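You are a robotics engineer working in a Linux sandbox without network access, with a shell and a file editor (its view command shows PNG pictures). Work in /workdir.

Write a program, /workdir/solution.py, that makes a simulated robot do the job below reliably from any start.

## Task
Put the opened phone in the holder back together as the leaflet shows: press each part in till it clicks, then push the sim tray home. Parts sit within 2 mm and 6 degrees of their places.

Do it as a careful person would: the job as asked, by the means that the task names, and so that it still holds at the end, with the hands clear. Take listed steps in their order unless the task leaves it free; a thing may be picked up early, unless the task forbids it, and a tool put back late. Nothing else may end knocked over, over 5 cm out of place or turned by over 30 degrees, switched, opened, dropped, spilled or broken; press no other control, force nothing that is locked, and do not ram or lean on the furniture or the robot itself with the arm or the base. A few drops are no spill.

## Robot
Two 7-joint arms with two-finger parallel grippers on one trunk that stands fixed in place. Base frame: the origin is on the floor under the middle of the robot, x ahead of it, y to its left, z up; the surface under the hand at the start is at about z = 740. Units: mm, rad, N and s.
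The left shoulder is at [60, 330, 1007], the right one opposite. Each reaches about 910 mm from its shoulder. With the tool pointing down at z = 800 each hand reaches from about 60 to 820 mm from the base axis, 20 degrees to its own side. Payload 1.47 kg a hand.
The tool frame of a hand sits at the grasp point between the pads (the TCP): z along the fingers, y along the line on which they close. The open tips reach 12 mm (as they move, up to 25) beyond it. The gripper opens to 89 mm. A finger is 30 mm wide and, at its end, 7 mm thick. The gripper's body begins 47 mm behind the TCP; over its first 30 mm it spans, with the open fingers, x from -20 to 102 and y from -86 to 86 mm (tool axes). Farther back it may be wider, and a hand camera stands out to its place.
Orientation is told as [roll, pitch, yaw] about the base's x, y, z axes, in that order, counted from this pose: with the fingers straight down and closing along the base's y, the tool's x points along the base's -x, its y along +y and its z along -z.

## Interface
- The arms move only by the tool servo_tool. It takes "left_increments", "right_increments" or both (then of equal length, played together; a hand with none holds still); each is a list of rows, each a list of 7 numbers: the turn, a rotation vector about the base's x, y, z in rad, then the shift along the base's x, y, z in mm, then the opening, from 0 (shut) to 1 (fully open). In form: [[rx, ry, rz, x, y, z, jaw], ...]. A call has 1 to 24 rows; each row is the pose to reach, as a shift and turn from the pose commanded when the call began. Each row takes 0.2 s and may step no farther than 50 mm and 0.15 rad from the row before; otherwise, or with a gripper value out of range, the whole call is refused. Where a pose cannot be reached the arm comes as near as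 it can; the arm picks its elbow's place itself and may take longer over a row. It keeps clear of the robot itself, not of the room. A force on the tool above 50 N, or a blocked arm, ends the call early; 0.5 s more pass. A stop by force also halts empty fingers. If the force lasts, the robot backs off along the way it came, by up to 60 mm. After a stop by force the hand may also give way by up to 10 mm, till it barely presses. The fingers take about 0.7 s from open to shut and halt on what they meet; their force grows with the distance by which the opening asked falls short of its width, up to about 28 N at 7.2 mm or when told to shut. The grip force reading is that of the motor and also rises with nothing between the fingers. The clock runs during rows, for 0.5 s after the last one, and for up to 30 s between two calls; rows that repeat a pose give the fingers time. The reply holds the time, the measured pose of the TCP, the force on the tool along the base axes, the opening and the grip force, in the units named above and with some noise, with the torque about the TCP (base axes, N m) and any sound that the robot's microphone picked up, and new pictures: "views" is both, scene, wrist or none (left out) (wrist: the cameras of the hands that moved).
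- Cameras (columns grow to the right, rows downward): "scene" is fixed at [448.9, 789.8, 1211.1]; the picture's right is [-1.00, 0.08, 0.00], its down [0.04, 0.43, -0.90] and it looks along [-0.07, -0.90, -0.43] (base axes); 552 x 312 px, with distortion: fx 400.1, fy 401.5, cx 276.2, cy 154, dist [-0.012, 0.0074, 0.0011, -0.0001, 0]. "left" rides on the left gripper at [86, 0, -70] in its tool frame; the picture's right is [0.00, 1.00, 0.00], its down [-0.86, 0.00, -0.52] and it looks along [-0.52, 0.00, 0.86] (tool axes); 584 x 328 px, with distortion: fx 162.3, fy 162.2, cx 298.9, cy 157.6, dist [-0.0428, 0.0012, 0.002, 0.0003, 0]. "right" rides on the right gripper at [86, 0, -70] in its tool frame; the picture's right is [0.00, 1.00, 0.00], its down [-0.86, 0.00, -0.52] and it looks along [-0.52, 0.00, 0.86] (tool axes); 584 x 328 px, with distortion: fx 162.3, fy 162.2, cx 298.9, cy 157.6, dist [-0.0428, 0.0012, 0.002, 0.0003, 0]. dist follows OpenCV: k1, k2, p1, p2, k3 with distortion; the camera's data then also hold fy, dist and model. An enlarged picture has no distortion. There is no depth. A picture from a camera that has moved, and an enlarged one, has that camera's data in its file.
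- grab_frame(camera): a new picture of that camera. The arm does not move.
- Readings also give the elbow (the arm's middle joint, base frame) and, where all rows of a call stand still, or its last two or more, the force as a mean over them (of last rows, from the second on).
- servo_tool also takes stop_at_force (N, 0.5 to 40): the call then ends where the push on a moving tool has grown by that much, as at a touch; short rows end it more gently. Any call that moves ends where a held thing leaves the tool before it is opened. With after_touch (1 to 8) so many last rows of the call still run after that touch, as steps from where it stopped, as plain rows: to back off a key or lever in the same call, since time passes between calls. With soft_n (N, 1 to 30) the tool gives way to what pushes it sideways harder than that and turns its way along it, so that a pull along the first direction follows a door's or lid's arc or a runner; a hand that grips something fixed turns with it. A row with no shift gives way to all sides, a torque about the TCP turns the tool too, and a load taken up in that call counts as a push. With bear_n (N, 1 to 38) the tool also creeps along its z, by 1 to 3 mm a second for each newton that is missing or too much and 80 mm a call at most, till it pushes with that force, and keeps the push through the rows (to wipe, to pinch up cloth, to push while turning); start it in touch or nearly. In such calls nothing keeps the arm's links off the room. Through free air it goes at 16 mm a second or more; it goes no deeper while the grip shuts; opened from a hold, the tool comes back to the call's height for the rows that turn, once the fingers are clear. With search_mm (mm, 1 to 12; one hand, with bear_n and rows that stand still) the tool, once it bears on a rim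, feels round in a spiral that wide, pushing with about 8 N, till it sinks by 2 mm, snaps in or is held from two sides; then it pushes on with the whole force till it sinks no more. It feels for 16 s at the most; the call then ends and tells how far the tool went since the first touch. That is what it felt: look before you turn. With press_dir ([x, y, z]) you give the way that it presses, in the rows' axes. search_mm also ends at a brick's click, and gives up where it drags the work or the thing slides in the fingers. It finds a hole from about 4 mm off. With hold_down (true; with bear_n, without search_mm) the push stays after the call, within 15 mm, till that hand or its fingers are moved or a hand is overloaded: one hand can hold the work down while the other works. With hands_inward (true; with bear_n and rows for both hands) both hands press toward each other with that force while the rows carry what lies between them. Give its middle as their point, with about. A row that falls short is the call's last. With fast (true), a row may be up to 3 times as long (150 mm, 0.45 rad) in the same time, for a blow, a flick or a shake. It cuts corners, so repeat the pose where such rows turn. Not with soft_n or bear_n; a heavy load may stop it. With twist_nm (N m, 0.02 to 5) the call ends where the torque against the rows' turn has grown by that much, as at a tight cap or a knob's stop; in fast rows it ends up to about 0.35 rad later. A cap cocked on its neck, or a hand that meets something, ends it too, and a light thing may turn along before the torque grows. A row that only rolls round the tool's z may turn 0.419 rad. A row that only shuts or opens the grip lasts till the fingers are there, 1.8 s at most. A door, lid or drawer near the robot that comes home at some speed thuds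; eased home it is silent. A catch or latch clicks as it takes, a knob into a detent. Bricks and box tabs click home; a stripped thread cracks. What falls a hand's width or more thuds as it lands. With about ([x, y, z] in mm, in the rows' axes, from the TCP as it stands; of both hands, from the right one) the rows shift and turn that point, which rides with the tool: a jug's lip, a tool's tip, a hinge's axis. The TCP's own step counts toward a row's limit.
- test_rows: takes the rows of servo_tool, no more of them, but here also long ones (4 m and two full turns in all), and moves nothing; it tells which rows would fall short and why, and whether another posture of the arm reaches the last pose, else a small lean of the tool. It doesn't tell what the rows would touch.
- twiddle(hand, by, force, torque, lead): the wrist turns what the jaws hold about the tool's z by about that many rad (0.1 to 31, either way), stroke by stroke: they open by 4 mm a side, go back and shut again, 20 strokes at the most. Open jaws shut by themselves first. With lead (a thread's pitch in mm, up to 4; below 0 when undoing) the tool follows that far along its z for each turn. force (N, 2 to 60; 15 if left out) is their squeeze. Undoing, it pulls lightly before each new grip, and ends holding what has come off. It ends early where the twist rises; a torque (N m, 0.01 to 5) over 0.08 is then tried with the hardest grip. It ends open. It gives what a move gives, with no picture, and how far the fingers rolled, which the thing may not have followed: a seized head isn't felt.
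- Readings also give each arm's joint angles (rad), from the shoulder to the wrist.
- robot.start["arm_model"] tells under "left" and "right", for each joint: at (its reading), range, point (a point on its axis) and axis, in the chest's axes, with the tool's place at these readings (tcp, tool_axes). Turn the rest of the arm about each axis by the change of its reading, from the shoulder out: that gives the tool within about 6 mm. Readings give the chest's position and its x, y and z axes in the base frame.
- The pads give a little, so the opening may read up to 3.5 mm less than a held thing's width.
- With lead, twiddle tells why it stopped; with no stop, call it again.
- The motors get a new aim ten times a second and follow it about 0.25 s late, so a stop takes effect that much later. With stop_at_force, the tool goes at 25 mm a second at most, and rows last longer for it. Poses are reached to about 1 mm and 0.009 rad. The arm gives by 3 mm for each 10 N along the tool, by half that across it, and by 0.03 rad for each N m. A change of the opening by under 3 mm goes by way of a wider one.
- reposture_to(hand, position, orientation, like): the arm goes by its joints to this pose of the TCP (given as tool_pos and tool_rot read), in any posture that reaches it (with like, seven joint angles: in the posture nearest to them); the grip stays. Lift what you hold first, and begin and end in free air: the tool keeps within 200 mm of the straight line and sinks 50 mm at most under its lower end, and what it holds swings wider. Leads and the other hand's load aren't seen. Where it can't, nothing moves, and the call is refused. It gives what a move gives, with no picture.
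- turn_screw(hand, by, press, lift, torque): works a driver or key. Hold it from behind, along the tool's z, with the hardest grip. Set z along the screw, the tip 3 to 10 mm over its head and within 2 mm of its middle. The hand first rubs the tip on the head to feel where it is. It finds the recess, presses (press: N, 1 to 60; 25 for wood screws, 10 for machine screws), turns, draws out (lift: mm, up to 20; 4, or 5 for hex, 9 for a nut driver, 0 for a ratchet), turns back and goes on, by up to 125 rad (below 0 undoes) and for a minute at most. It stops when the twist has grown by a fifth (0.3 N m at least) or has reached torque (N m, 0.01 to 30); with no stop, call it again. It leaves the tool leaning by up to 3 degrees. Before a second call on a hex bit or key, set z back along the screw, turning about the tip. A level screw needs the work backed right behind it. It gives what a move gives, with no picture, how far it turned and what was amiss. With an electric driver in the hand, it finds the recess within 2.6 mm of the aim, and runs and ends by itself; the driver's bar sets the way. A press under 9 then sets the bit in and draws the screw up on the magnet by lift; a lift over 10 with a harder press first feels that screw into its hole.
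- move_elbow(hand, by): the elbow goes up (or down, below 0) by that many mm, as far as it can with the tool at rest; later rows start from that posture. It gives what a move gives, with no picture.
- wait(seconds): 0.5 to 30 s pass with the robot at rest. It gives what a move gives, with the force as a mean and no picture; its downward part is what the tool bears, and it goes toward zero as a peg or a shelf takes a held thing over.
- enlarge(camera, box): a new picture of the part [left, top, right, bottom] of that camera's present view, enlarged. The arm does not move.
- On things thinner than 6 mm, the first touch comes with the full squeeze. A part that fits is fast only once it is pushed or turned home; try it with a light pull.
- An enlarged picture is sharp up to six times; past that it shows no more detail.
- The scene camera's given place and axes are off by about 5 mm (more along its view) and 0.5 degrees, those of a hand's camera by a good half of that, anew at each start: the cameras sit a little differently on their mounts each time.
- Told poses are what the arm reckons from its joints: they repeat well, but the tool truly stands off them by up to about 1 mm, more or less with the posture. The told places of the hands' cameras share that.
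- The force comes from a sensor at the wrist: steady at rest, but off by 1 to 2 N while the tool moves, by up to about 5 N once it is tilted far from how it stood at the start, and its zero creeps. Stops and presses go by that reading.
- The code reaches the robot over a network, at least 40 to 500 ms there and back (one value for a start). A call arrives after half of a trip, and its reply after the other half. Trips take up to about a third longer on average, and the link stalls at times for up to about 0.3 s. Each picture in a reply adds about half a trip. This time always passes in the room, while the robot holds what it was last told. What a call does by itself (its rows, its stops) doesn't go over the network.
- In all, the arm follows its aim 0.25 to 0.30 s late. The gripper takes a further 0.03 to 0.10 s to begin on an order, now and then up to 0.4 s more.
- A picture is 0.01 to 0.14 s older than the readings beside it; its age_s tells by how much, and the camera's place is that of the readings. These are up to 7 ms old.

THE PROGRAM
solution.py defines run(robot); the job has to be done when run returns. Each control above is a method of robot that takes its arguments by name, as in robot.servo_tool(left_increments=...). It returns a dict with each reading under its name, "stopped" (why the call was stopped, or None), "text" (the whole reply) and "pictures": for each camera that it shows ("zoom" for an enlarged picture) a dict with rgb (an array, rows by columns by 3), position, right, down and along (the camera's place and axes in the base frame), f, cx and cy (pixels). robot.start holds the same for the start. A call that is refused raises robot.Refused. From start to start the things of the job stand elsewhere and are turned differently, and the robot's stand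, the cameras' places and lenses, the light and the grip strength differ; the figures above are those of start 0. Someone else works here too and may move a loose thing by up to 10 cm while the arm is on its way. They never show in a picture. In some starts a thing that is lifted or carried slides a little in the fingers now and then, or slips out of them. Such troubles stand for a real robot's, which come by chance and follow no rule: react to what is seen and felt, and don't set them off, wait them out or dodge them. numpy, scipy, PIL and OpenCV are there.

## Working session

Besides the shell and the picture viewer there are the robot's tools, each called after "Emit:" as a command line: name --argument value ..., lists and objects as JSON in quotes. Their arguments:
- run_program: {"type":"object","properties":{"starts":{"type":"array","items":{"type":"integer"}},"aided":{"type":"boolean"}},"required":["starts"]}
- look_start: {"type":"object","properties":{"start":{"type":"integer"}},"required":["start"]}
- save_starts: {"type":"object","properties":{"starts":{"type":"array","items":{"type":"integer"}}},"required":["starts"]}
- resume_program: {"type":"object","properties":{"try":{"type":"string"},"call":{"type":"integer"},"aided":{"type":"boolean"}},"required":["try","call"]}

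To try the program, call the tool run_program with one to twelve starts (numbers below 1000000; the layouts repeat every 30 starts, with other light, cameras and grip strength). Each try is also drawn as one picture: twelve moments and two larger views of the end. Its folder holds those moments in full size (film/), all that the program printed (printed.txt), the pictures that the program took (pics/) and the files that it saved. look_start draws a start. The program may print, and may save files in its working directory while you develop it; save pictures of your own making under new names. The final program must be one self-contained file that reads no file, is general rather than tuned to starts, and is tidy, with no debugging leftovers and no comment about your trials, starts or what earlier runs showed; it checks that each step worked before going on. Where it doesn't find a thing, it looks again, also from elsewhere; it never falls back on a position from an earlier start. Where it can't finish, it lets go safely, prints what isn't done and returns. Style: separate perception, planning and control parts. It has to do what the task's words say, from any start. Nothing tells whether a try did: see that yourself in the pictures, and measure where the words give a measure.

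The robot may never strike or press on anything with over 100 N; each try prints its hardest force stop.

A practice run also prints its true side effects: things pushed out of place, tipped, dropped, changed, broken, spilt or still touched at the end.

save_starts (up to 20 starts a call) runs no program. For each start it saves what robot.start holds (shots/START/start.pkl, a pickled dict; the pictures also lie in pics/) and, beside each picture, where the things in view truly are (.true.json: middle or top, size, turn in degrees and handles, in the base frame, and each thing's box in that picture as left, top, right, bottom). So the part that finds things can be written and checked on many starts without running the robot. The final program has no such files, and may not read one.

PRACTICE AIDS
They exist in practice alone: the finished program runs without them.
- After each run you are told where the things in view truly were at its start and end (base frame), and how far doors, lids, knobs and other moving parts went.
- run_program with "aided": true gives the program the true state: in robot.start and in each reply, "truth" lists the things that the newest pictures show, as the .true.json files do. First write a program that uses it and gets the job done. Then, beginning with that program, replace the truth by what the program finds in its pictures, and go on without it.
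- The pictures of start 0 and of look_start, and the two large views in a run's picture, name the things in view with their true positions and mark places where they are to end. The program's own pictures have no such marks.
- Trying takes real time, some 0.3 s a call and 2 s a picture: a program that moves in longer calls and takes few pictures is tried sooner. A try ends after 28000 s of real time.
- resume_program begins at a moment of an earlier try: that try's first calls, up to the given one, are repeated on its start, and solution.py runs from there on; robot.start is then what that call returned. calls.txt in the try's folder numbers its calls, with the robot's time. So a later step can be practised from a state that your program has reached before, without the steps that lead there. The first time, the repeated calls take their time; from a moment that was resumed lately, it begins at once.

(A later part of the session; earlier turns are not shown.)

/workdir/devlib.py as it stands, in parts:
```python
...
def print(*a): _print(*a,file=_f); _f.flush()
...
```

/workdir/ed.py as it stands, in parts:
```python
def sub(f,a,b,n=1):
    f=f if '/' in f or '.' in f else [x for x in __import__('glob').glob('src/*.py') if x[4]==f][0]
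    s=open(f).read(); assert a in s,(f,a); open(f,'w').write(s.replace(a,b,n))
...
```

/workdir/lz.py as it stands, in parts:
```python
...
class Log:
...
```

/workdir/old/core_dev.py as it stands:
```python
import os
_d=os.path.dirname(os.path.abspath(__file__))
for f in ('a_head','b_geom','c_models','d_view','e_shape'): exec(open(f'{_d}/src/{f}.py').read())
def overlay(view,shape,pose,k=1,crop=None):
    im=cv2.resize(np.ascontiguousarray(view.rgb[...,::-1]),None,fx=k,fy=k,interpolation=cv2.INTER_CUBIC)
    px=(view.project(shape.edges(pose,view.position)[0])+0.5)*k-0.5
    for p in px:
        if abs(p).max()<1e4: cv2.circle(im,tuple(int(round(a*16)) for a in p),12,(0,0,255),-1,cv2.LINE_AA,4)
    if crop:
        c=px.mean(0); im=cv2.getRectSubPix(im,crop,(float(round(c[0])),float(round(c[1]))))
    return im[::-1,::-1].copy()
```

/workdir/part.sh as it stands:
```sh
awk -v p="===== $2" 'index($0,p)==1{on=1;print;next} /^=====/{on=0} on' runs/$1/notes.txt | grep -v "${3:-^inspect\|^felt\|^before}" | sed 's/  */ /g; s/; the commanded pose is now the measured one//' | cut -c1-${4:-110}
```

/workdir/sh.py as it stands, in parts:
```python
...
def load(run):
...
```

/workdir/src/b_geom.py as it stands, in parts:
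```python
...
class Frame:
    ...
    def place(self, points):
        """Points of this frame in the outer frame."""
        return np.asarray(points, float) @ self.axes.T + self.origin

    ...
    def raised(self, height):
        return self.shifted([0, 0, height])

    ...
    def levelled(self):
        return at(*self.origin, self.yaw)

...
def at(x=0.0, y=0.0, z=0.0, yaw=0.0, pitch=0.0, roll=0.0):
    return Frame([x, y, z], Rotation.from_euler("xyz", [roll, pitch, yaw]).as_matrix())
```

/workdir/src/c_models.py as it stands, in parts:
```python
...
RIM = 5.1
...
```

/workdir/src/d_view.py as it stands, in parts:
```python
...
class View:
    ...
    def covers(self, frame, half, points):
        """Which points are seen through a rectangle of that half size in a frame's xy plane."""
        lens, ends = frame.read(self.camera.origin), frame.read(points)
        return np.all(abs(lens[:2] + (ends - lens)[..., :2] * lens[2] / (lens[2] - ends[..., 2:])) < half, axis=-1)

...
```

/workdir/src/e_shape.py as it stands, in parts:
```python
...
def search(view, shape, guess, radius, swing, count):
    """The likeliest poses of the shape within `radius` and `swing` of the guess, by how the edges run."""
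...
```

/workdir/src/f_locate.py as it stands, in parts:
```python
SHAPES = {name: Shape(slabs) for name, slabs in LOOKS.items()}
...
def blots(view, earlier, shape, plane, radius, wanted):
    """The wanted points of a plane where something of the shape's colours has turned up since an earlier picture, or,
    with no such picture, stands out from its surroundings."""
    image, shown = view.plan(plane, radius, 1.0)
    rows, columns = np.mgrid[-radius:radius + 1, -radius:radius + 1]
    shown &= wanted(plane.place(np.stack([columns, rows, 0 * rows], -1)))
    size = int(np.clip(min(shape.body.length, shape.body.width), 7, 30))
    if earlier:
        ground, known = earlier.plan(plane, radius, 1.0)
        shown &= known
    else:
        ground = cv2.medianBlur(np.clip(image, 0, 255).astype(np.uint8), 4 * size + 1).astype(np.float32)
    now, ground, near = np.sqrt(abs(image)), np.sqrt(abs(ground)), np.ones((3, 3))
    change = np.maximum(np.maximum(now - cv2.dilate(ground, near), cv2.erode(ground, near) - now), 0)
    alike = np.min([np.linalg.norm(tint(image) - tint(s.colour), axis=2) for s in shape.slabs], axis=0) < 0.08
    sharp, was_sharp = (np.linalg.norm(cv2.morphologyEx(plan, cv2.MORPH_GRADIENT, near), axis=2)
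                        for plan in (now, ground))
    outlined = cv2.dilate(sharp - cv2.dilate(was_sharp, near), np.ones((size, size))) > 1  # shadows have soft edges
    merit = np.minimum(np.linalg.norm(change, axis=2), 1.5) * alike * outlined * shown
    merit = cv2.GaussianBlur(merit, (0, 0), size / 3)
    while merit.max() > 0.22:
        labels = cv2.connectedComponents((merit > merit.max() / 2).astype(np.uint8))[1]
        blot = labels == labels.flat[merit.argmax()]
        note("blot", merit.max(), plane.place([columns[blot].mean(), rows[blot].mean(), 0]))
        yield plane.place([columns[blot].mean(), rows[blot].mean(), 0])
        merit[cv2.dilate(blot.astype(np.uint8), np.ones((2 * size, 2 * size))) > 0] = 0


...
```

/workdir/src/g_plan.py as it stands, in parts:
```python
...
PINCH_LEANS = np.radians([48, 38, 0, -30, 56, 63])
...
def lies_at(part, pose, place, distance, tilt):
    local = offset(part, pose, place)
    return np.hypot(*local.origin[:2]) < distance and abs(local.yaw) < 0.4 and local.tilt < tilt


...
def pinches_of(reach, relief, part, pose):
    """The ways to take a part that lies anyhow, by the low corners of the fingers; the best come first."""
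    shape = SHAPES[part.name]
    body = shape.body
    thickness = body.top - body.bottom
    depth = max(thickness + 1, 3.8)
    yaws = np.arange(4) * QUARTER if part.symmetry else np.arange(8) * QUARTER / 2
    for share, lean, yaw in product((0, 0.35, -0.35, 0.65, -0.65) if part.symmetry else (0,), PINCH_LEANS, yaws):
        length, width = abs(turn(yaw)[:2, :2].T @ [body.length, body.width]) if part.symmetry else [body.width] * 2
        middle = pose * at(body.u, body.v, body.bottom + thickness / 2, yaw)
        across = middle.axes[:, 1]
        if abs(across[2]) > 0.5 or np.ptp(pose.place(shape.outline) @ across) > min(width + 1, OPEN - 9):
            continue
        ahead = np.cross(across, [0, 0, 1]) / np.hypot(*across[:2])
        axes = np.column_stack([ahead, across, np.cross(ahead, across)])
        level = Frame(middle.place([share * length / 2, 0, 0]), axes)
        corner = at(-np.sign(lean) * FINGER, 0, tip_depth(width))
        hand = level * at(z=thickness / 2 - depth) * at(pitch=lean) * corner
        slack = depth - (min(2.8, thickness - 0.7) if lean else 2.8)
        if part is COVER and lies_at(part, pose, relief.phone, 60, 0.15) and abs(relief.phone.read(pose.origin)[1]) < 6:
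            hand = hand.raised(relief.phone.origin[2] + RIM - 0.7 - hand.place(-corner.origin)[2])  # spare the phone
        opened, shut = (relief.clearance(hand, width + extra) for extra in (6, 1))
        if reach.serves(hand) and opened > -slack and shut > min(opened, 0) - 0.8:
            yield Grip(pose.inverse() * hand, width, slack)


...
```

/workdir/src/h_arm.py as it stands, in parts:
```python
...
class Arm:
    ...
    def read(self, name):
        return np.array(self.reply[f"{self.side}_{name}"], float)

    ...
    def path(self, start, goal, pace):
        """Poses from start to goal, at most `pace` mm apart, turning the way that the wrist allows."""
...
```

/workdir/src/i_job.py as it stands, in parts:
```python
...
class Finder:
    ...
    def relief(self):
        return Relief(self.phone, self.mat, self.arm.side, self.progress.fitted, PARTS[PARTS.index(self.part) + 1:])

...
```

```bash
cd /workdir; cat lz.py devlib.py core_dev.py mk.sh ed.py dg.sh; ls runs | tail -60 | tr '\n' ' '; nproc; free -g; df -h /workdir | tail -1
```

```text
# lazy log access: L=Log('032_start0'); L[i] -> entry with view ; L.show(idx,cols,scale)
from core_dev import *
class Log:
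    def __init__(s,run):
        d=sorted(glob.glob(f'runs/{run}') or glob.glob(f'runs/{run}*'))[-1]; s.f=open(d+'/log.pkl','rb'); ix=d+'/log.idx'
        if os.path.exists(ix): s.ix=pickle.load(open(ix,'rb')); return
        s.ix=[]
        while 1:
            p=s.f.tell()
            try: e=pickle.load(s.f)
            except EOFError: break
            s.ix.append((p,e['tag'],e['name']))
        pickle.dump(s.ix,open(ix,'wb'))
    def __getitem__(s,i):
        s.f.seek(s.ix[i][0]); e=pickle.load(s.f); o,a=e['camera']
        e['view']=View(dict(rgb=e['img'],position=o,right=a[:,0],down=a[:,1],along=a[:,2],f=e['focal'][0],fy=e['focal'][1],cx=e['centre'][0],cy=e['centre'][1],dist=e['dist']))
        for k in ('pose','guess'): e[k]=e[k] and Frame(*e[k])
        return e
    def show(s,idx,cols=3,scale=.6,fit=False):
        ims=[]
        for i in idx:
            e=s[i]; sh=SHAPES.get(e['name']); sh=sh.underside() if e.get('under') else sh
            ims.append(overlay(e['view'],sh,e['pose'] if fit and 'shown' not in e else None,text=f"{i} {e['tag']} {e['name']}"))
        mont(ims,cols,'pics/a.png',scale=scale)
if __name__=='__main__': Log(sys.argv[1]).show([int(a) for a in sys.argv[4:] if a!='f'],int(sys.argv[2]),float(sys.argv[3]),'f' in sys.argv)
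import pickle
np.set_printoptions(precision=2,suppress=True,linewidth=170)
LOG=[]
def note(*w):
    out=[]; view=[x for x in w if isinstance(x,View)]; m=[x for x in w if isinstance(x,Match)]; fr=[x for x in w if isinstance(x,Frame)]
    for x in w:
        if isinstance(x,Match):
            d=fr[0].step_to(x.pose)*[1,1,1,57.3,57.3,57.3] if fr else np.r_[x.pose.origin,np.degrees(x.pose.yaw)]
            out.append('%s s%.2f c%.2f'%(np.round(d,1),x.score,x.colour))
        elif isinstance(x,Frame):
            if not m: out.append(str(np.r_[x.origin,np.degrees(x.yaw)]))
        elif isinstance(x,(View,dict)): pass
        elif isinstance(x,(float,np.floating)): out.append('%.2f'%x)
        else: out.append(str(x))
    if view:
        v=view[0]; fz=lambda f:(f.origin,f.axes)
        LOG.append(dict(tag=w[0],name=w[1],img=np.clip(v.image,0,255).astype(np.uint8),camera=fz(v.camera),focal=v.focal,centre=v.centre,dist=v.dist,pose=fz(m[0].pose) if m else None,guess=fz(fr[0]) if fr else None))
        LOG[-1].update(*[x for x in w if isinstance(x,dict)])
        with open('log.pkl','ab') as f: pickle.dump(LOG[-1],f)
        out.append('#%d'%(len(LOG)-1))
    print(*out)
RES=[]; _print=print; _f=open('notes.txt','w')
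def print(*a): _print(*a,file=_f); _f.flush()
def summary(): _print('FAILED',[r for r in RES if 'True' not in r])
TRUE={'main board':'green main board','large camera':'large silver camera','small camera':'small gold camera','earpiece':'black earpiece','vibration motor':'motor','charging board':'blue charging board','loudspeaker':'grey loudspeaker','battery':'silver phone battery','ribbon':'orange ribbon link','shield':'black board shield','cover':'teal back cover','sim tray':'loaded sim tray'}
def truth_of(h,part):
    r=h.arm.robot.grab_frame(camera=h.arm.side)
    return [{k:t[k] for k in ('centre','yaw','tilt','foot_top_z','size')} for t in r.get('truth',[]) if TRUE[part.name] in t['name']]
import time as _time
_T0=_time.time(); LIMIT=900
class TimeUp(BaseException): pass
_order=Arm.order
def _guarded(s,*a,**k):
    if _time.time()-_T0>LIMIT: raise TimeUp
    return _order(s,*a,**k)
Arm.order=_guarded
import os,glob,pickle,sys
_d=os.path.dirname(os.path.abspath(__file__))
for f in sorted(glob.glob(_d+'/src/[a-z]_*.py')): exec(compile(open(f).read(),f,'exec'))
np.set_printoptions(precision=2,suppress=True,linewidth=170)
MOUNT0={'left':np.array([3.051,-0.077,6.457,-2.145e-3,0.687e-3,-1.403e-3]),'right':np.array([1.776,-0.923,1.54,-1.965e-3,-0.168e-3,3.888e-3])}
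PHONE0={'left':at(460.21,-49.77,770.24,0.001),'right':at(460.03,-51.04,770.3,0.0)}
def overlay(view,shape,pose,k=1,crop=None,text=None):
    im=cv2.resize(np.clip(view.image[...,::-1],0,255).astype(np.uint8),None,fx=k,fy=k,interpolation=cv2.INTER_CUBIC)
    if pose is not None:
        px=(view.project(pose.place(shape.edges(pose.read(view.camera.origin))))+0.5)*k-0.5
        for p in px:
            if abs(p).max()<1e4: cv2.circle(im,tuple(int(round(a*16)) for a in p),12,(0,0,255),-1,cv2.LINE_AA,4)
        if crop:
            c=px.mean(0); im=cv2.getRectSubPix(im,crop,(float(round(c[0])),float(round(c[1]))))
    im=im[::-1,::-1].copy()
    if text: cv2.putText(im,text,(4,16),0,0.55,(0,255,255),2)
    return im
from mont import mont
#!/bin/bash
cat src/[a-y]_*.py devlib.py - > solution.py
def sub(f,a,b,n=1):
    f=f if '/' in f or '.' in f else [x for x in __import__('glob').glob('src/*.py') if x[4]==f][0]
    s=open(f).read(); assert a in s,(f,a); open(f,'w').write(s.replace(a,b,n))
def cut(f,a,b,new):
    f=[x for x in __import__('glob').glob('src/*.py') if x[4]==f][0]; s=open(f).read()
    i=s.index(a); j=s.index(b,i) if b else len(s)
    open(f,'w').write(s[:i]+new+s[j:])
# digest: dg.sh RUNPREFIX [maxlines] [extra exclude]
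for d in runs/$1*; do echo "## $d"; grep -av "^inspect\|^felt\|^before\|^suspect\|^hunt\|^confirm\|^approach\|^\* both\|^grip\|pinch short\|^down\|^in hand\|^survey\|^phone\|on purpose\|^press\|^tray\|^slot\|^floor${3:+\\|$3}" $d/notes.txt | sed 's/  */ /g; s/\[ /[/g; s/; the commanded pose is now the measured one//; s/.foot_top.*//; s/\(\.[0-9]\)[0-9]/\1/g' | uniq -c | sed 's/^ *1 //' | cut -c1-125 | head -${2:-40}; done
045_start1 045_start10 046_start12 046_start122 046_start128 046_start129 046_start130 046_start138 046_start140 046_start142 046_start143 046_start146 047_start210 047_start211 047_start212 047_start213 047_start214 047_start215 047_start216 047_start217 047_start218 047_start219 047_start220 047_start221 048_start0 048_start1 048_start10 048_start11 048_start13 048_start14 048_start3 048_start5 048_start6 048_start8 049_start300 049_start301 049_start303 049_start304 049_start305 049_start306 049_start308 049_start310 049_start311 049_start314 050_start402 050_start403 050_start405 050_start409 050_start412 050_start417 050_start418 050_start419 051_start432 051_start433 051_start435 051_start439 051_start442 051_start447 051_start448 051_start449 2
               total        used        free      shared  buff/cache   available
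Mem:               3           0           3           0           0           3
Swap:              0           0           0
/dev/vda        252G   11G   71G  14% /
```

```bash
cd /workdir; for r in runs/049_*; do echo "--- $r: $(grep -c '^hunt' $r/notes.txt) hunts; $(grep -c '^\* found' $r/notes.txt) found; $(grep -c 'DROP' $r/notes.txt) drops; $(grep TROUBLE $r/notes.txt | tr '\n' ' ')"; done; ./part.sh 049_start308 "vibration motor" "^inspect\|^felt\|^before\|^approach" 130 | head -120
```

```text
--- runs/049_start300: 7 hunts; 7 found; 0 drops; TROUBLE it does not slide into its place TROUBLE it does not click 
--- runs/049_start301: 4 hunts; 4 found; 0 drops; TROUBLE it does not slide into its place TROUBLE it does not slide into its place 
--- runs/049_start303: 1 hunts; 1 found; 0 drops; TROUBLE it does not click 
--- runs/049_start304: 4 hunts; 4 found; 0 drops; TROUBLE it does not slide into its place TROUBLE it does not click 
--- runs/049_start305: 0 hunts; 0 found; 0 drops; 
--- runs/049_start306: 5 hunts; 5 found; 0 drops; TROUBLE it does not click 
--- runs/049_start308: 10 hunts; 4 found; 0 drops; TROUBLE it is nowhere to be seen TROUBLE it does not slide into its place 
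--- runs/049_start310: 3 hunts; 3 found; 0 drops; TROUBLE the fingers felt nothing there 
--- runs/049_start311: 9 hunts; 3 found; 0 drops; TROUBLE it is nowhere to be seen TROUBLE it does not slide into its place 
--- runs/049_start314: 2 hunts; 2 found; 0 drops; TROUBLE it does not slide into its place 
===== vibration motor 140/78s
overview vibration motor #8
gripped vibration motor [-0.7 0.4 0.8 0.2 13.9 0. ] s0.70 c0.83 #10
gripped vibration motor [-0.5 0.7 -0.7 -0.1 -0.1 0. ] s0.75 c0.85 #11
grip 9.70 19.8 0
 ! stopped in row 9 (left hand): the held thing left the tool [46.88 9.03 -1.46 -0. 0. -0.15] 3.20 [ 0.21 0.43 0.43 2.01 -0.25 0.7
RETRY it left the fingers
hunt vibration motor #12
mat [-0.3 -0.4 -0. -0. -0. 0.1] s1.00 c0.81
blot 1.19 [631.95 -77.26 748.82]
blot 1.10 [546.33 -62.86 748.82]
suspect vibration motor [ 622.5 -63.4 778.3 -120. ] s0.30 c0.31 13.60 #13
suspect vibration motor [629.7 -72.5 772.6 177.3] s0.35 c1.00 7.65 #14
suspect vibration motor [536.7 -62.4 781.1 -89. ] s0.24 c0.31 94.32 #15
suspect vibration motor [550.4 -63.3 770.3 84.1] s0.76 c1.00 85.60 #16
confirm vibration motor [ 0.3 0.1 -0.5 3.2 -31.5 -0.1] s0.76 c1.00 #17
confirm vibration motor [ 0. 0.1 0.2 0. 0.1 -0. ] s0.75 c1.00 #18
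* both vibration motor [545.8 -53.9 753.1 84.8] s0.72 c1.00 13.31 117.30
suspect vibration motor [487.3 18.1 754.5 24. ] s0.27 c0.31 91.93 #19
suspect vibration motor [496.3 17.3 738.8 179.8] s0.39 c1.00 0.00 #20
suspect vibration motor [465.3 133.2 756.8 51.1] s0.47 c0.00 80.85 #21
suspect vibration motor [ 463.8 131.4 760.9 -145.4] s0.45 c0.00 14.93 #22
hunt vibration motor #23
blot 1.43 [606.89 133.6 748.82]
blot 1.41 [570.72 29.43 748.82]
suspect vibration motor [ 607.3 129.9 754.3 -179.5] s0.55 c0.31 28.75 #24
suspect vibration motor [593.4 129.7 772.6 40.2] s0.82 c1.00 78.50 #25
confirm vibration motor [ 0.4 0.5 1.4 -3.6 1.8 -11.4] s0.80 c1.00 #26
confirm vibration motor [ 4.3 -14. 3.5 40.3 67.9 4.7] s0.86 c1.00 #27
* both vibration motor [602.3 130.5 759.6 38.2] s0.67 c1.00 19.77 29.69
suspect vibration motor [608.3 120.4 773.4 171.2] s0.46 c0.31 13.19 #28
suspect vibration motor [607.8 121.1 771.7 118.3] s0.75 c1.00 79.05 #29
confirm vibration motor [-2. 0.4 -1.6 4.6 -7.8 -1.1] s0.47 c1.00 #30
suspect vibration motor [599.3 122.6 748.2 121.1] s0.56 c0.31 30.67 #31
suspect vibration motor [604.5 130. 760.8 175.1] s0.70 c1.00 27.10 #32
confirm vibration motor [ 3.2 1.2 0.5 -13.9 23.3 4.2] s0.61 c1.00 #33
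confirm vibration motor [-0.1 0.3 0.4 14.9 15.1 0.3] s0.68 c1.00 #34
* both vibration motor [602.5 129.2 761.5 174.6] s0.53 c1.00 21.70 0.00
suspect vibration motor [563.9 23.9 738.9 32.7] s0.45 c0.31 13.18 #35
suspect vibration motor [ 558.9 24.1 749.1 -124.2] s0.79 c1.00 5.46 #36
confirm vibration motor [-0.5 0.6 -2. -0.6 0. 24.1] s0.89 c1.00 #37
confirm vibration motor [-2.3 -0.7 -3.4 -4.8 0.8 -1.2] s0.84 c1.00 #38
* both vibration motor [ 559.5 23.9 747.7 -100.9] s0.62 c1.00 7.87 0.01
hunt vibration motor #39
blot 1.45 [607.76 131.36 748.82]
blot 1.43 [ 677.75 -165.06 748.82]
suspect vibration motor [ 681. -166.8 743. 20. ] s0.34 c0.31 128.75 #40
suspect vibration motor [ 680. -163.3 738.7 -64.3] s0.55 c1.00 43.67 #41
suspect vibration motor [ 673.4 -169.2 741.8 -180. ] s0.03 c0.31 0.00 #42
suspect vibration motor [ 679. -168.6 735.3 30.7] s0.17 c1.00 94.48 #43
* TRUTH [{'centre': [477.0, 102.0, 746.0], 'yaw': -100.0, 'tilt': 0, 'foot_top_z': [744.0, 748.0], 'size': [10.0, 10.0, 4.0]}] [48
RETRY it is nowhere to be seen
hunt vibration motor #44
mat [-0.3 -0.3 -0. -0. 0. 0.1] s1.00 c0.82
blot 0.77 [ 659.04 -238.55 748.82]
blot 0.72 [476.31 101.8 748.82]
suspect vibration motor [ 672.8 -256.6 751. 58.5] s0.41 c0.31 89.71 #45
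suspect vibration motor [ 677.2 -245.9 747.4 51.8] s0.64 c1.00 21.45 #46
suspect vibration motor [ 660.4 -248.9 752.4 -115.4] s0.53 c0.31 61.52 #47
suspect vibration motor [ 662.3 -237.4 742.6 -147.8] s0.54 c1.00 6.98 #48
suspect vibration motor [ 663.2 -249.9 743. -128.5] s0.30 c0.31 74.03 #49
suspect vibration motor [ 660.9 -248.1 753.9 -88.3] s0.67 c1.00 50.18 #50
suspect vibration motor [ 477.1 102.3 743.2 -175.2] s0.96 c0.88 0.00 #51
confirm vibration motor [ 0. 0. -0.1 -0. -0. 1.4] s0.93 c0.87 #52
confirm vibration motor [ 0.7 -1.2 -0.1 -0. -0. 0.1] s0.93 c0.88 #53
* both vibration motor [ 476.1 102.3 744.6 -178.5] s0.91 c0.87 4.81 0.00
* found [-84.05 151.91 6.61] tilt 0 err [-1. 0. 0.] true tilt 0 268s
* pinch 184 48.00 [ 467.61 102.04 771.46 -178.5 ] to [494.29 -21.7 770.02 89.83]
* pinch short by 0.54 slack 1.70
grip 9.40 21.3 48
 ! stopped in row 10 (left hand): the held thing left the tool [12.58 4.27 13.29 -0.13 -0.12 0.2 ] 2.20 [-0.2 0.77 0.64 1.79 -2.6 
RETRY it left the fingers
 ! None [-23.81 -13.13 -39.42 -0.19 0.01 0.45] 88.90 [ 0.5 1.13 -0.35 0.38 -2.66 -1.56 0.83]
* unwinding [ 0.5 1.13 -0.35 0.38 -2.66 -1.56 0.83] [-23.81 -13.13 -39.42 -0.19 0.01 0.45]
 ! None [ -0.22 6.04 -29.55 -0. -0. -0. ] 88.90 [ 0.54 1.08 -0.45 0.46 -2.58 -1.55 0.79]
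hunt vibration motor #55
mat [-0.3 0.2 -0. -0. 0. 0.1] s1.00 c0.82
blot 0.54 [553.43 80.32 748.82]
blot 0.40 [528.21 298.49 748.82]
suspect vibration motor [556.9 79.1 745.8 -55. ] s0.75 c0.16 94.29 #56
suspect vibration motor [560.9 79.1 740.3 130.7] s0.83 c1.00 44.16 #57
confirm vibration motor [ 6.7 3.1 -2.3 0.5 3.7 -1.2] s0.48 c0.30 #58
suspect vibration motor [ 554.2 79.3 749.1 -166.1] s0.54 c0.12 21.71 #59
suspect vibration motor [556.5 75.6 754.9 121.9] s0.71 c0.05 87.63 #60
suspect vibration motor [ 553.6 80.5 744.6 -151. ] s0.38 c0.06 19.15 #61
suspect vibration motor [ 553.6 80.4 746.2 -144.9] s0.52 c0.32 1.68 #62
suspect vibration motor [513.5 299.6 743.1 -29.6] s0.38 c0.02 70.50 #63
suspect vibration motor [538.9 299.8 743.7 154.9] s0.40 c1.00 25.26 #64
suspect vibration motor [493.7 -7.5 746.8 90.2] s0.45 c0.30 81.05 #65
suspect vibration motor [495.3 11.4 760. -87.4] s0.76 c1.00 87.32 #66
confirm vibration motor [-10.5 12.6 0.9 -0.7 -0.5 11.2] s0.29 c1.00 #67
suspect vibration motor [496.7 23.9 768.3 163.6] s0.26 c0.31 59.53 #68
suspect vibration motor [494.2 19.1 762. 120.6] s0.29 c1.00 41.53 #69
suspect vibration motor [467.6 132.1 754.1 -11.4] s0.47 c0.00 82.77 #70
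suspect vibration motor [ 463.8 131.8 760.8 -178.3] s0.53 c0.00 19.01 #71
hunt vibration motor #72
blot 1.43 [606.97 134.42 748.82]
blot 1.41 [569.39 29.39 748.82]
suspect vibration motor [ 606. 129.7 755.7 -177.8] s0.57 c0.31 29.57 #73
suspect vibration motor [593. 129.7 772.6 -4.5] s0.81 c1.00 77.83 #74
confirm vibration motor [ 0.9 0.5 1.8 -1.6 -2.4 -0.6] s0.83 c1.00 #75
confirm vibration motor [ 5.6 -7.6 0.8 12.3 9.1 -0.2] s0.47 c1.00 #76
suspect vibration motor [609.3 119.2 775.3 175.1] s0.45 c0.31 16.95 #77
suspect vibration motor [603.9 130.9 759.9 177. ] s0.60 c1.00 17.27 #78
suspect vibration motor [599.8 124.1 750.1 81.1] s0.56 c0.31 31.46 #79
suspect vibration motor [ 606.4 135.7 771.3 -176.3] s0.59 c1.00 10.27 #80
suspect vibration motor [ 557.1 23.9 748.9 -144. ] s0.39 c0.31 4.58 #81
suspect vibration motor [563.6 23.7 739.6 -18.4] s0.75 c1.00 48.08 #82
confirm vibration motor [ 0.9 -0.4 0.1 -10.2 42.2 8.1] s0.85 c1.00 #83
confirm vibration motor [-2.1 3.3 1. -2.2 1.1 12.1] s0.95 c1.00 #84
* both vibration motor [559.7 24.1 747.2 15.5] s0.62 c1.00 7.35 0.01
hunt vibration motor #85
blot 1.46 [680.85 185.8 748.82]
blot 1.43 [606.72 131.51 748.82]
suspect vibration motor [681.8 182.9 735.7 22.5] s0.43 c0.31 112.27 #86
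suspect vibration motor [676.7 185.1 739.4 -21.5] s0.75 c1.00 115.64 #87
confirm vibration motor [14.1 11.4 -0.4 -0.2 3.9 -5.7] s0.79 c1.00 #88
confirm vibration motor [-0.1 -0.2 0.5 0.3 -5.3 -0. ] s0.76 c1.00 #89
* both vibration motor [677.5 197.3 748.8 -30.8] s0.46 c0.26 9.01 115.98
suspect vibration motor [682.3 186.2 744.1 -26.6] s0.42 c0.31 48.01 #90
```

```bash
cd /workdir; python lz.py 049_start308 2 1.3 8 12 44 55
```

```text
(no output)
```

View /workdir/pics/a.png

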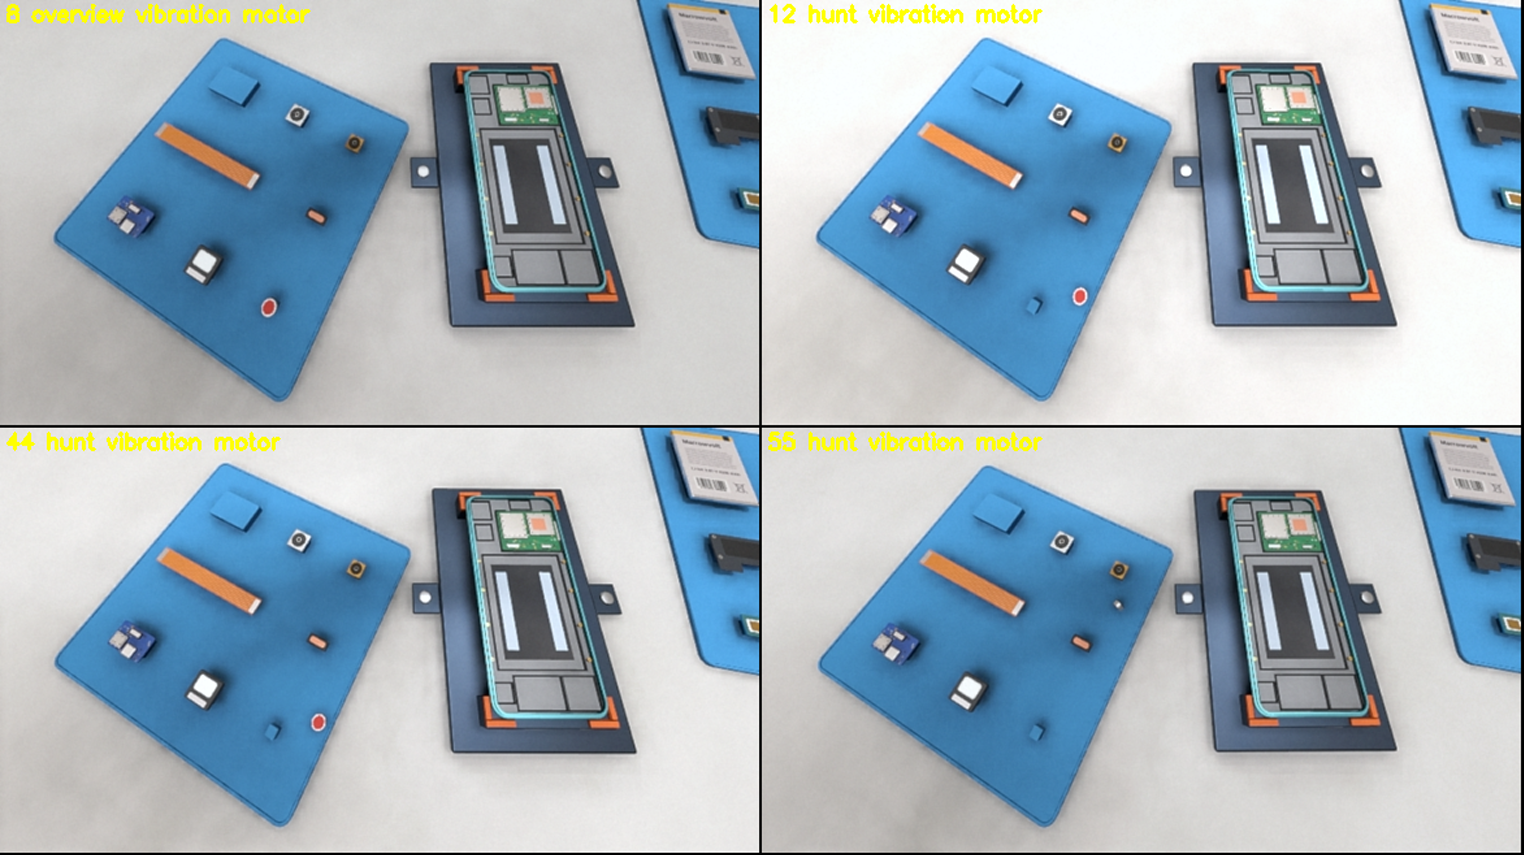

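```bash
cd /workdir; cat > hb.py <<'EOF'
# collect overview hunts with their truth
from lz import *
import re
num=lambda s:[float(x) for x in re.findall(r'-?\d+\.?\d*',s)]
def cases(prefixes=('04','05')):
    out=[]
    for d in sorted(sum((glob.glob(f'runs/{p}*') for p in prefixes),[])):
        if not os.path.exists(d+'/notes.txt') or not os.path.exists(d+'/log.pkl'): continue
        L=open(d+'/notes.txt',errors='ignore').read().splitlines(); ov={}; insp={}; appr=None
        for i,l in enumerate(L):
            m=re.match(r'overview (.*) #(\d+)',l)
            if m: ov[m[1]]=int(m[2])
            m=re.match(r'inspect ([a-z ]+) \[.* #(\d+)',l)
            if m and 's0.' in l and float(re.search(r' s(\d\.\d+)',l)[1])>.6: insp[m[1]]=int(m[2])
            m=re.match(r'hunt (.*) #(\d+)',l)
            if m and i+1<len(L) and L[i+1].startswith('mat') and m[1] in ov and m[1] in insp:
                t=None; both=None
                for k in L[i+1:]:
                    if k.startswith('* both'): both=num(k[k.index('['):])[:3]
                    if k.startswith('* found'): t=both; tilt=num(k[k.index('tilt'):])[0]; break
                    if k.startswith('* TRUTH'):
                        t=num(k)[:3] if 'centre' in k else None; tilt=num(k[k.index('tilt'):])[0] if t else 0; break
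                if t: out.append((d[5:],m[1],ov[m[1]],int(m[2]),insp[m[1]],t,tilt))
    return out
if __name__=='__main__':
    c=cases(); print(len(c)); pickle.dump(c,open('pics/cases.pkl','wb'))
    from collections import Counter; print(Counter(x[1] for x in c)); print(Counter(x[0][:3] for x in c))
EOF
python hb.py
```

```text
83
Counter({'cover': 23, 'main board': 12, 'ribbon': 12, 'vibration motor': 11, 'earpiece': 8, 'shield': 8, 'charging board': 3, 'battery': 3, 'large camera': 1, 'small camera': 1, 'loudspeaker': 1})
Counter({'049': 31, '041': 20, '050': 14, '046': 9, '040': 4, '042': 4, '051': 1})
```

```bash
cd /workdir; cat > hb2.py <<'EOF'
from lz import *
C=pickle.load(open('pics/cases.pkl','rb'))
def bench(fn,verbose=True):
    ranks=[]
    for run,name,ov,h,insp,t,tilt in C:
        L=Log(run); a,b,ped=L[ov]['view'],L[h]['view'],L[insp]['pose']; sh=SHAPES[name]; t=np.array(t)
        eye=b.camera.origin; ray=b.camera.axes@np.r_[(b.size/2-b.centre)/b.focal,1]; mid=eye+ray*(749-eye[2])/ray[2]
        wanted=lambda p:~b.covers(ped,sh.half+3,p)&(p[...,0]<mid[0]+150)
        r=None; ms=[]
        globals()['note']=lambda *w:ms.append(round(float(w[1]),2)); import core_dev; core_dev.note=globals()['note']
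        for k,s in enumerate(islice(fn(b,a,sh,at(*mid),300,wanted),6)):
            p=eye+(s-eye)*(t[2]+1-eye[2])/(s[2]-eye[2]); d=np.linalg.norm((p-t)[:2])
            if r is None and d<8+sh.radius/2: r=k
        ranks.append(r)
        if verbose and (r!=0 and name!='cover'): print(run,name,h,'rank',r,'tilt',tilt,t,ms)
    from collections import Counter; print(Counter(ranks))
if __name__=='__main__': bench(blots)
EOF
time python hb2.py
```

```text
041_start3 earpiece 36 rank None tilt 180.0 [582.3 -56.9 770.1] [1.33, 0.7, 0.48, 0.38, 0.35, 0.33]
041_start3 earpiece 55 rank None tilt 180.0 [581.3 -57.5 770.6] [1.26, 0.35, 0.29, 0.22]
041_start3 earpiece 90 rank None tilt 177.0 [581.6 -55.7 770.5] [1.48, 1.46, 1.37, 1.14, 1.11, 0.51]
041_start3 earpiece 95 rank None tilt 178.0 [581.6 -57.1 770.4] [1.48, 1.36, 1.35, 1.15, 0.52, 0.39]
041_start3 earpiece 101 rank None tilt 180.0 [581.5 -57.4 770.6] [1.45, 1.26, 1.16, 1.09, 0.94, 0.57]
041_start3 earpiece 107 rank None tilt 174.0 [581.4 -57.4 771. ] [1.46, 1.4, 1.15, 1.12, 0.54, 0.44]
041_start3 earpiece 114 rank None tilt 180.0 [581.3 -57.3 774.1] [1.46, 1.33, 1.17, 1.02, 0.85, 0.7]
041_start3 earpiece 120 rank None tilt 180.0 [581.3 -57.4 774.1] [1.44, 1.32, 1.16, 1.08, 0.65, 0.55]
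046_start12 main board 27 rank None tilt 0.0 [762.6 177.7 753.9] [0.33, 0.31]
046_start122 main board 3 rank None tilt 0.0 [600.3 227.7 754.1] []
049_start308 vibration motor 12 rank None tilt 0.0 [477. 102. 746.] [1.07, 1.06, 1.02, 1.01, 0.95, 0.9]
Counter({0: 62, None: 18, 1: 1, 2: 1, 4: 1})
real	0m21.230s
user	0m18.705s
sys	0m2.662s
```

```bash
cd /workdir; python - <<'EOF'
from ed import *
sub('f',"""        shown &= known
    else:""","""        shown &= known
        exposure = np.median((image / np.maximum(ground, 1))[shown & (image.max(2) < 225)], axis=0)
        ground = np.minimum(ground * exposure, image.max((0, 1)))
    else:""")
sub('g',"""    for share, lean, yaw in product((0, 0.35, -0.35, 0.65, -0.65) if part.symmetry else (0,), PINCH_LEANS, yaws):
""","""    capping = part is COVER and lies_at(part, pose, relief.phone, 60, 0.15) and abs(relief.phone.read(pose.origin)[1]) < 6
    for share, lean, yaw in product((0, 0.35, -0.35, 0.65, -0.65) if part.symmetry else (0,), PINCH_LEANS, yaws):
""")
sub('g',"middle = pose * at(body.u","middle = (pose.levelled() if capping else pose) * at(body.u")
sub('g',"""        if part is COVER and lies_at(part, pose, relief.phone, 60, 0.15) and abs(relief.phone.read(pose.origin)[1]) < 6:
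            hand = hand.raised(relief.phone.origin[2] + RIM - 0.7 - hand.place(-corner.origin)[2])  # spare the phone
""","""        if capping:  # the fingers must not take the phone along
            hand = hand.raised(relief.phone.origin[2] + RIM - 0.7 - hand.place(-corner.origin)[2])
""")
EOF
python hb2.py | grep -v 041_start3; python lz.py 049_start308 3 .85 56 57 58 59 60 61 f; cp pics/a.png pics/b.png;  ./part.sh 049_start311 "vibration motor" "^inspect\|^felt\|^before\|^approach" 130 | head -30
```

```text
046_start12 main board 27 rank None tilt 0.0 [762.6 177.7 753.9] [0.31]
046_start122 main board 3 rank None tilt 0.0 [600.3 227.7 754.1] []
Counter({0: 62, None: 14, 1: 4, 2: 3})
===== vibration motor 180/106s
overview vibration motor #13
gripped vibration motor [-0.3 0.7 -0.3 -0.2 9.9 -0.1] s0.77 c0.83 #15
gripped vibration motor [-0.4 0.3 -0.1 -0.5 -5.8 -0. ] s0.72 c0.82 #16
gripped vibration motor [-0.3 0.7 -0.5 0.6 7.9 -0. ] s0.77 c0.83 #17
gripped vibration motor [-0.3 1. -1.5 -0.4 -0. -0. ] s0.75 c0.83 #18
grip 9.60 16.3 0
 ! stopped in row 4 (left hand): the held thing left the tool [122.04 -16.45 -1.74 0. 0. -0.46] 3.10 [ 0.09 0.38 0.39 2.08 -0.2 0.
RETRY it left the fingers
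hunt vibration motor #19
mat [ 0.3 -0.6 -0. -0. 0. 0.1] s1.00 c0.83
blot 1.09 [480.43 159.28 748.7 ]
blot 0.27 [505.64 -78.7 748.7 ]
suspect vibration motor [486.6 159.5 740.1 -1.6] s0.74 c0.38 99.73 #20
confirm vibration motor [-16.8 -13.7 0.2 2.9 4.6 13.4] s0.48 c0.15 #21
suspect vibration motor [482.9 159.4 745.6 165.4] s0.72 c0.92 30.92 #22
confirm vibration motor [ 0.5 0.4 -0.2 -19. 5.7 9.6] s0.50 c0.53 #23
suspect vibration motor [ 478.3 163.6 738.6 -166.6] s0.60 c0.22 73.95 #24
suspect vibration motor [479.9 162.9 740.2 65.3] s0.62 c0.77 32.45 #25
suspect vibration motor [485.3 162.3 747.5 -19.6] s0.46 c0.27 78.41 #26
suspect vibration motor [ 481.4 158.9 742.2 -150. ] s0.38 c0.60 0.00 #27
suspect vibration motor [508.2 -68.8 776.3 124.3] s0.39 c0.31 22.06 #28
suspect vibration motor [ 515.8 -74.5 764. -114.9] s0.41 c1.00 30.08 #29
suspect vibration motor [516.2 94. 737.7 78. ] s0.42 c0.00 101.81 #30
suspect vibration motor [509.1 91.8 736.9 94.7] s0.43 c0.03 83.84 #31
suspect vibration motor [510.9 126.3 751.7 -25.2] s0.47 c0.00 81.74 #32
suspect vibration motor [502.3 125.2 764.8 72.2] s0.59 c0.00 66.09 #33
hunt vibration motor #34
blot 1.44 [621.95 18.35 748.7 ]
blot 1.44 [648.77 118.06 748.7 ]
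```

View /workdir/pics/b.png

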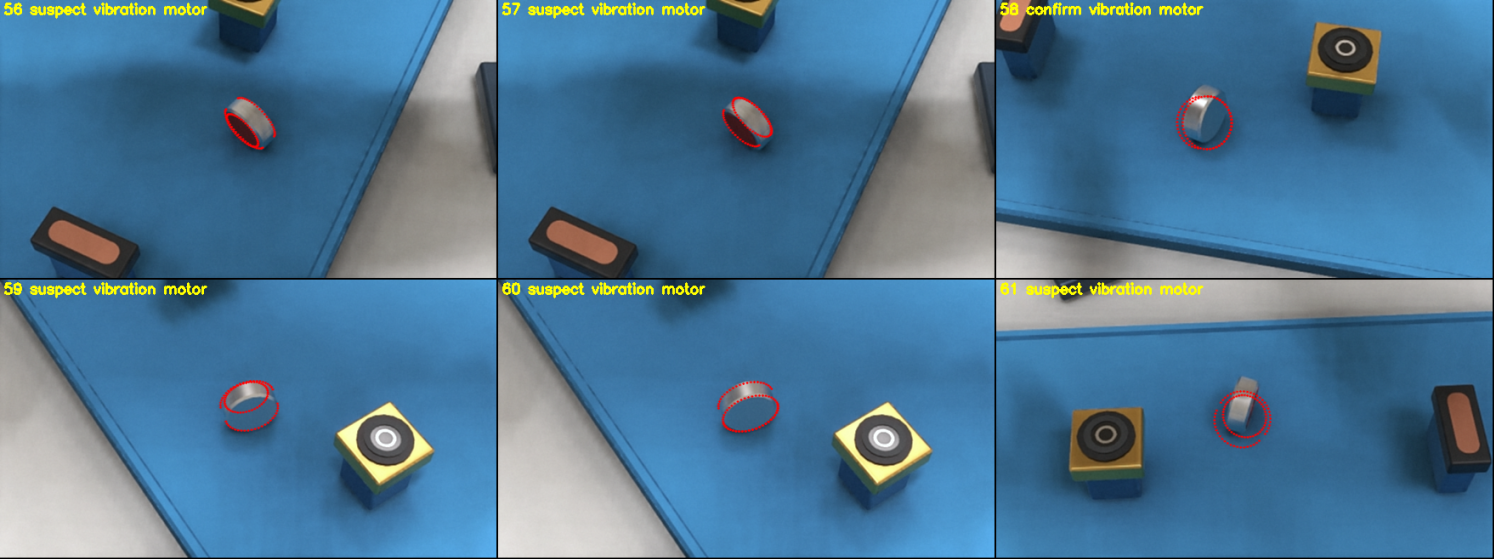

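```bash
cd /workdir; python lz.py 049_start311 3 .85 20 21 22 23 24 26 f; grep -a "TRUTH" runs/049_start311/notes.txt | cut -c1-200
```

```text
* TRUTH [{'centre': [482.0, 160.0, 745.0], 'yaw': -87.0, 'tilt': 103, 'foot_top_z': [738.0, 752.0], 'size': [10.0, 10.0, 4.0]}] [511.1 100.4 806.5]
* TRUTH [{'centre': [482.0, 160.0, 745.0], 'yaw': -87.0, 'tilt': 103, 'foot_top_z': [738.0, 752.0], 'size': [10.0, 10.0, 4.0]}] [511.1 100.4 806.5]
* TRUTH [{'centre': [482.0, 160.0, 745.0], 'yaw': -87.0, 'tilt': 103, 'foot_top_z': [738.0, 752.0], 'size': [10.0, 10.0, 4.0]}]
* TRUTH [{'centre': [547.0, -45.0, 774.0], 'yaw': -97.0, 'tilt': 0, 'foot_top_z': [773.0, 775.0], 'size': [12.0, 98.0, 2.0]}]
```

View /workdir/pics/a.png

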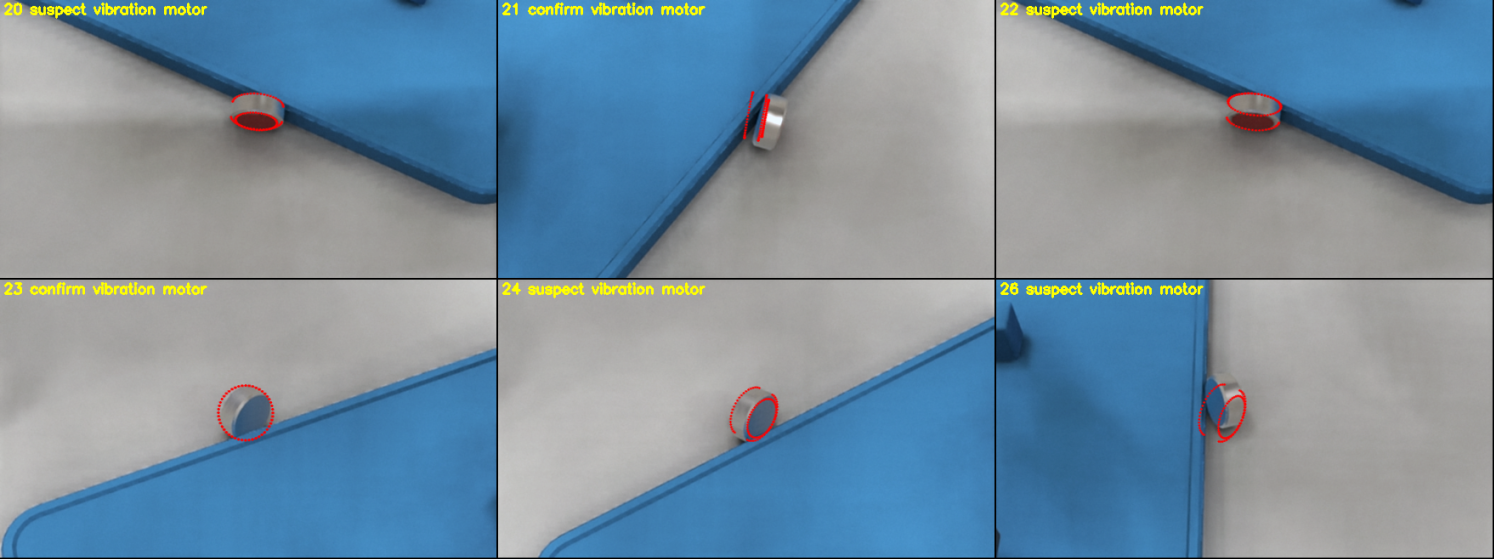

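```bash
cd /workdir; python - <<'EOF'
import glob,re
for d in sorted(glob.glob('runs/04*')+glob.glob('runs/05*')):
    try: L=open(d+'/notes.txt',errors='ignore').read().splitlines()
    except: continue
    part=None
    for i,l in enumerate(L):
        if l.startswith('====='): part=l[6:].rsplit(' ',1)[0]
        if ('left the tool' in l or '* DROP' in l) and not any('* DROP' in k for k in L[max(i-1,0):i]):
            k=next((k for k in L[i+1:] if k.startswith(('* found','* TRUTH','=====','grip'))),'')
            print(d[5:],part,'DROP' if 'DROP' in l else 'slip',re.sub(r'\s+',' ',k)[:75])
EOF
```

```text
040_start6 vibration motor slip * found [ -5.75 112.67 6.21] tilt 180 err [ 1. 0. -0.] true tilt 180 270s
041_start3 main board DROP * found [61.78 66.86 8.78] tilt 18 err [ 0. 1. -0.] true tilt 18 69s
041_start3 large camera DROP * found [73.47 61.47 11.77] tilt 0 err [ 0. 2. -0.] true tilt 0 120s
041_start3 small camera DROP * found [88.17 80.4 2.94] tilt 2 err [-0. 1. 1.] true tilt 0 187s
041_start3 earpiece DROP * found [72. -8. 29.26] tilt 180 err [ 35. -56. 17.] true tilt 0 332s
041_start3 vibration motor DROP * found [-59.53 85.15 3.44] tilt 0 err [-0. 1. 1.] true tilt 0 707s
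041_start3 charging board DROP * TRUTH [{'centre': [478.0, 27.0, 745.0], 'yaw': -57.0, 'tilt': 166, 'foot_
041_start3 loudspeaker DROP * found [-47.78 77.54 4.96] tilt 7 err [0. 1. 0.] true tilt 8 1107s
041_start3 battery DROP * found [-10.12 -70.96 10.47] tilt 4 err [ 1. -1. 0.] true tilt 4 1177s
041_start3 ribbon DROP * found [10.81 67.22 8.22] tilt 14 err [0. 1. 0.] true tilt 14 1299s
041_start3 shield DROP * found [-43.13 -91.46 0.24] tilt 178 err [-1. -0. 0.] true tilt 180 1507s
041_start3 cover slip * found [ -9.44 -131.58 12.1 ] tilt 14 err [-0. -1. 1.] true tilt 14 1629s
042_start130 cover slip * found [ 11.09 -194.08 12.7 ] tilt 7 err [-1. -0. 0.] true tilt 7 869s
044_start1 None slip 
044_start10 None slip 
046_start12 main board slip * found [ 83.96 224.69 16.65] tilt 25 err [-1. -0. 0.] true tilt 25 105s
046_start12 shield slip * found [ 7.42 -124.57 5.15] tilt 0 err [-1. 1. -1.] true tilt 0 791s
046_start142 loudspeaker slip * found [-56.53 163.15 6.94] tilt 0 err [1. 1. 1.] true tilt 0 531s
046_start142 battery slip * found [ 1.56 -24.41 37.67] tilt 4 err [ 3. -2. 2.] true tilt 3 611s
048_start11 None slip 
048_start3 None slip 
048_start8 None slip 
049_start300 main board slip * found [ 40.77 128.82 1.42] tilt 0 err [-0. 0. 0.] true tilt 0 74s
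049_start300 main board slip * found [38.99 78.66 7.04] tilt 12 err [-0. 0. -0.] true tilt 12 97s
049_start300 main board slip * found [42.53 89.22 6.12] tilt 12 err [ 1. -0. -0.] true tilt 11 125s
049_start301 ribbon slip * found [-93.48 192.19 5.84] tilt 0 err [-0. -0. 0.] true tilt 0 294s
049_start301 shield slip * TRUTH [{'centre': [657.0, -110.0, 775.0], 'yaw': -95.0, 'tilt': 0, 'foot_
049_start304 battery slip * found [ 44.85 -73.73 10.3 ] tilt 6 err [-0. -0. 0.] true tilt 6 257s
049_start304 ribbon slip * found [-13.02 4.87 35.08] tilt 2 err [ 0. -1. 1.] true tilt 0 501s
049_start308 vibration motor slip * TRUTH [{'centre': [477.0, 102.0, 746.0], 'yaw': -100.0, 'tilt': 0, 'foot_
049_start308 vibration motor slip * TRUTH [{'centre': [554.0, 80.0, 749.0], 'yaw': 23.0, 'tilt': 97, 'foot_to
049_start308 ribbon slip * found [-16.06 4.25 35.26] tilt 0 err [-1. -1. 1.] true tilt 0 699s
049_start311 main board slip * found [69.02 75.88 8.33] tilt 7 err [ 0. -0. 0.] true tilt 7 77s
049_start311 vibration motor slip * TRUTH [{'centre': [482.0, 160.0, 745.0], 'yaw': -87.0, 'tilt': 103, 'foot
049_start311 ribbon slip * found [-13.77 3.96 34.61] tilt 0 err [-0. -1. 0.] true tilt 0 672s
050_start405 ribbon slip * found [ -4.46 264.09 4.96] tilt 180 err [ 0. -0. 2.] true tilt 180 198s
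050_start405 ribbon slip * found [ -6.47 263.46 4.55] tilt 180 err [ 0. -1. 1.] true tilt 180 222s
050_start419 cover slip * found [ 1.92 1.75 37.57] tilt 3 err [-1. -0. -0.] true tilt 3 325s
```

```bash
cd /workdir; ./part.sh 050_start405 ribbon "^inspect\|^felt\|^before\|^approach\|^suspect\|^blot\|^confirm\|^mat\|^hunt" 150 | tail -42
```

```text
===== ribbon 226/164s
overview ribbon #21
grip 12.00 10.5 30
 ! stopped in row 10 (left hand): the held thing left the tool [ 8.31 197.81 -2.41 0.52 0.17 1.04] 9.60 [ 0.19 0.41 0.45 2. -0.63 0.98 -0.96]
RETRY it left the fingers
* both ribbon [506.1 164. 746.8 -64.1] s0.97 c0.95 5.19 0.01
* found [ -4.46 264.09 4.96] tilt 180 err [ 0. -0. 2.] true tilt 180 198s
* pinch 10 63.00 [506.83 162.44 767.6 115.9 ] to None
* pinch short by 2.90 slack 4.30
 ! stopped in row 14 (left hand): the held thing left the tool [-0.29 0.13 0.09 0. 0. 0. ] 7.50 [-0.84 0.66 0.88 2.39 1.73 0.55 -2.94]
RETRY it left the fingers
* both ribbon [504.1 163.4 746.4 -66. ] s0.97 c0.96 4.78 0.01
* found [ -6.47 263.46 4.55] tilt 180 err [ 0. -1. 1.] true tilt 180 222s
* pinch 10 56.00 [506.04 158.92 768.88 114. ] to None
* pinch short by 4.22 slack 4.30
grip 9.20 0.8 124
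RETRY it did not stay in the fingers
* both ribbon [502.4 163.2 746.4 113. ] s0.97 c0.97 4.80 0.01
* found [ -8.18 263.26 4.58] tilt 180 err [0. 0. 1.] true tilt 180 252s
* pinch 10 63.00 [508.77 148.02 767.2 112.95] to None
* pinch short by 4.60 slack 4.30
grip 8.50 0.2 117
RETRY it did not stay in the fingers
* both ribbon [500. 162.6 745.7 -68.5] s0.92 c0.96 4.14 0.02
* found [-10.5 262.68 3.91] tilt 180 err [0. 1. 1.] true tilt 180 278s
RETRY the fingers cannot get at it
TROUBLE the fingers cannot get at it
* TRUTH [{'centre': [500.0, 162.0, 745.0], 'yaw': -158.0, 'tilt': 180, 'foot_top_z': [744.0, 745.0], 'size': [12.0, 98.0, 2.0]}]
```

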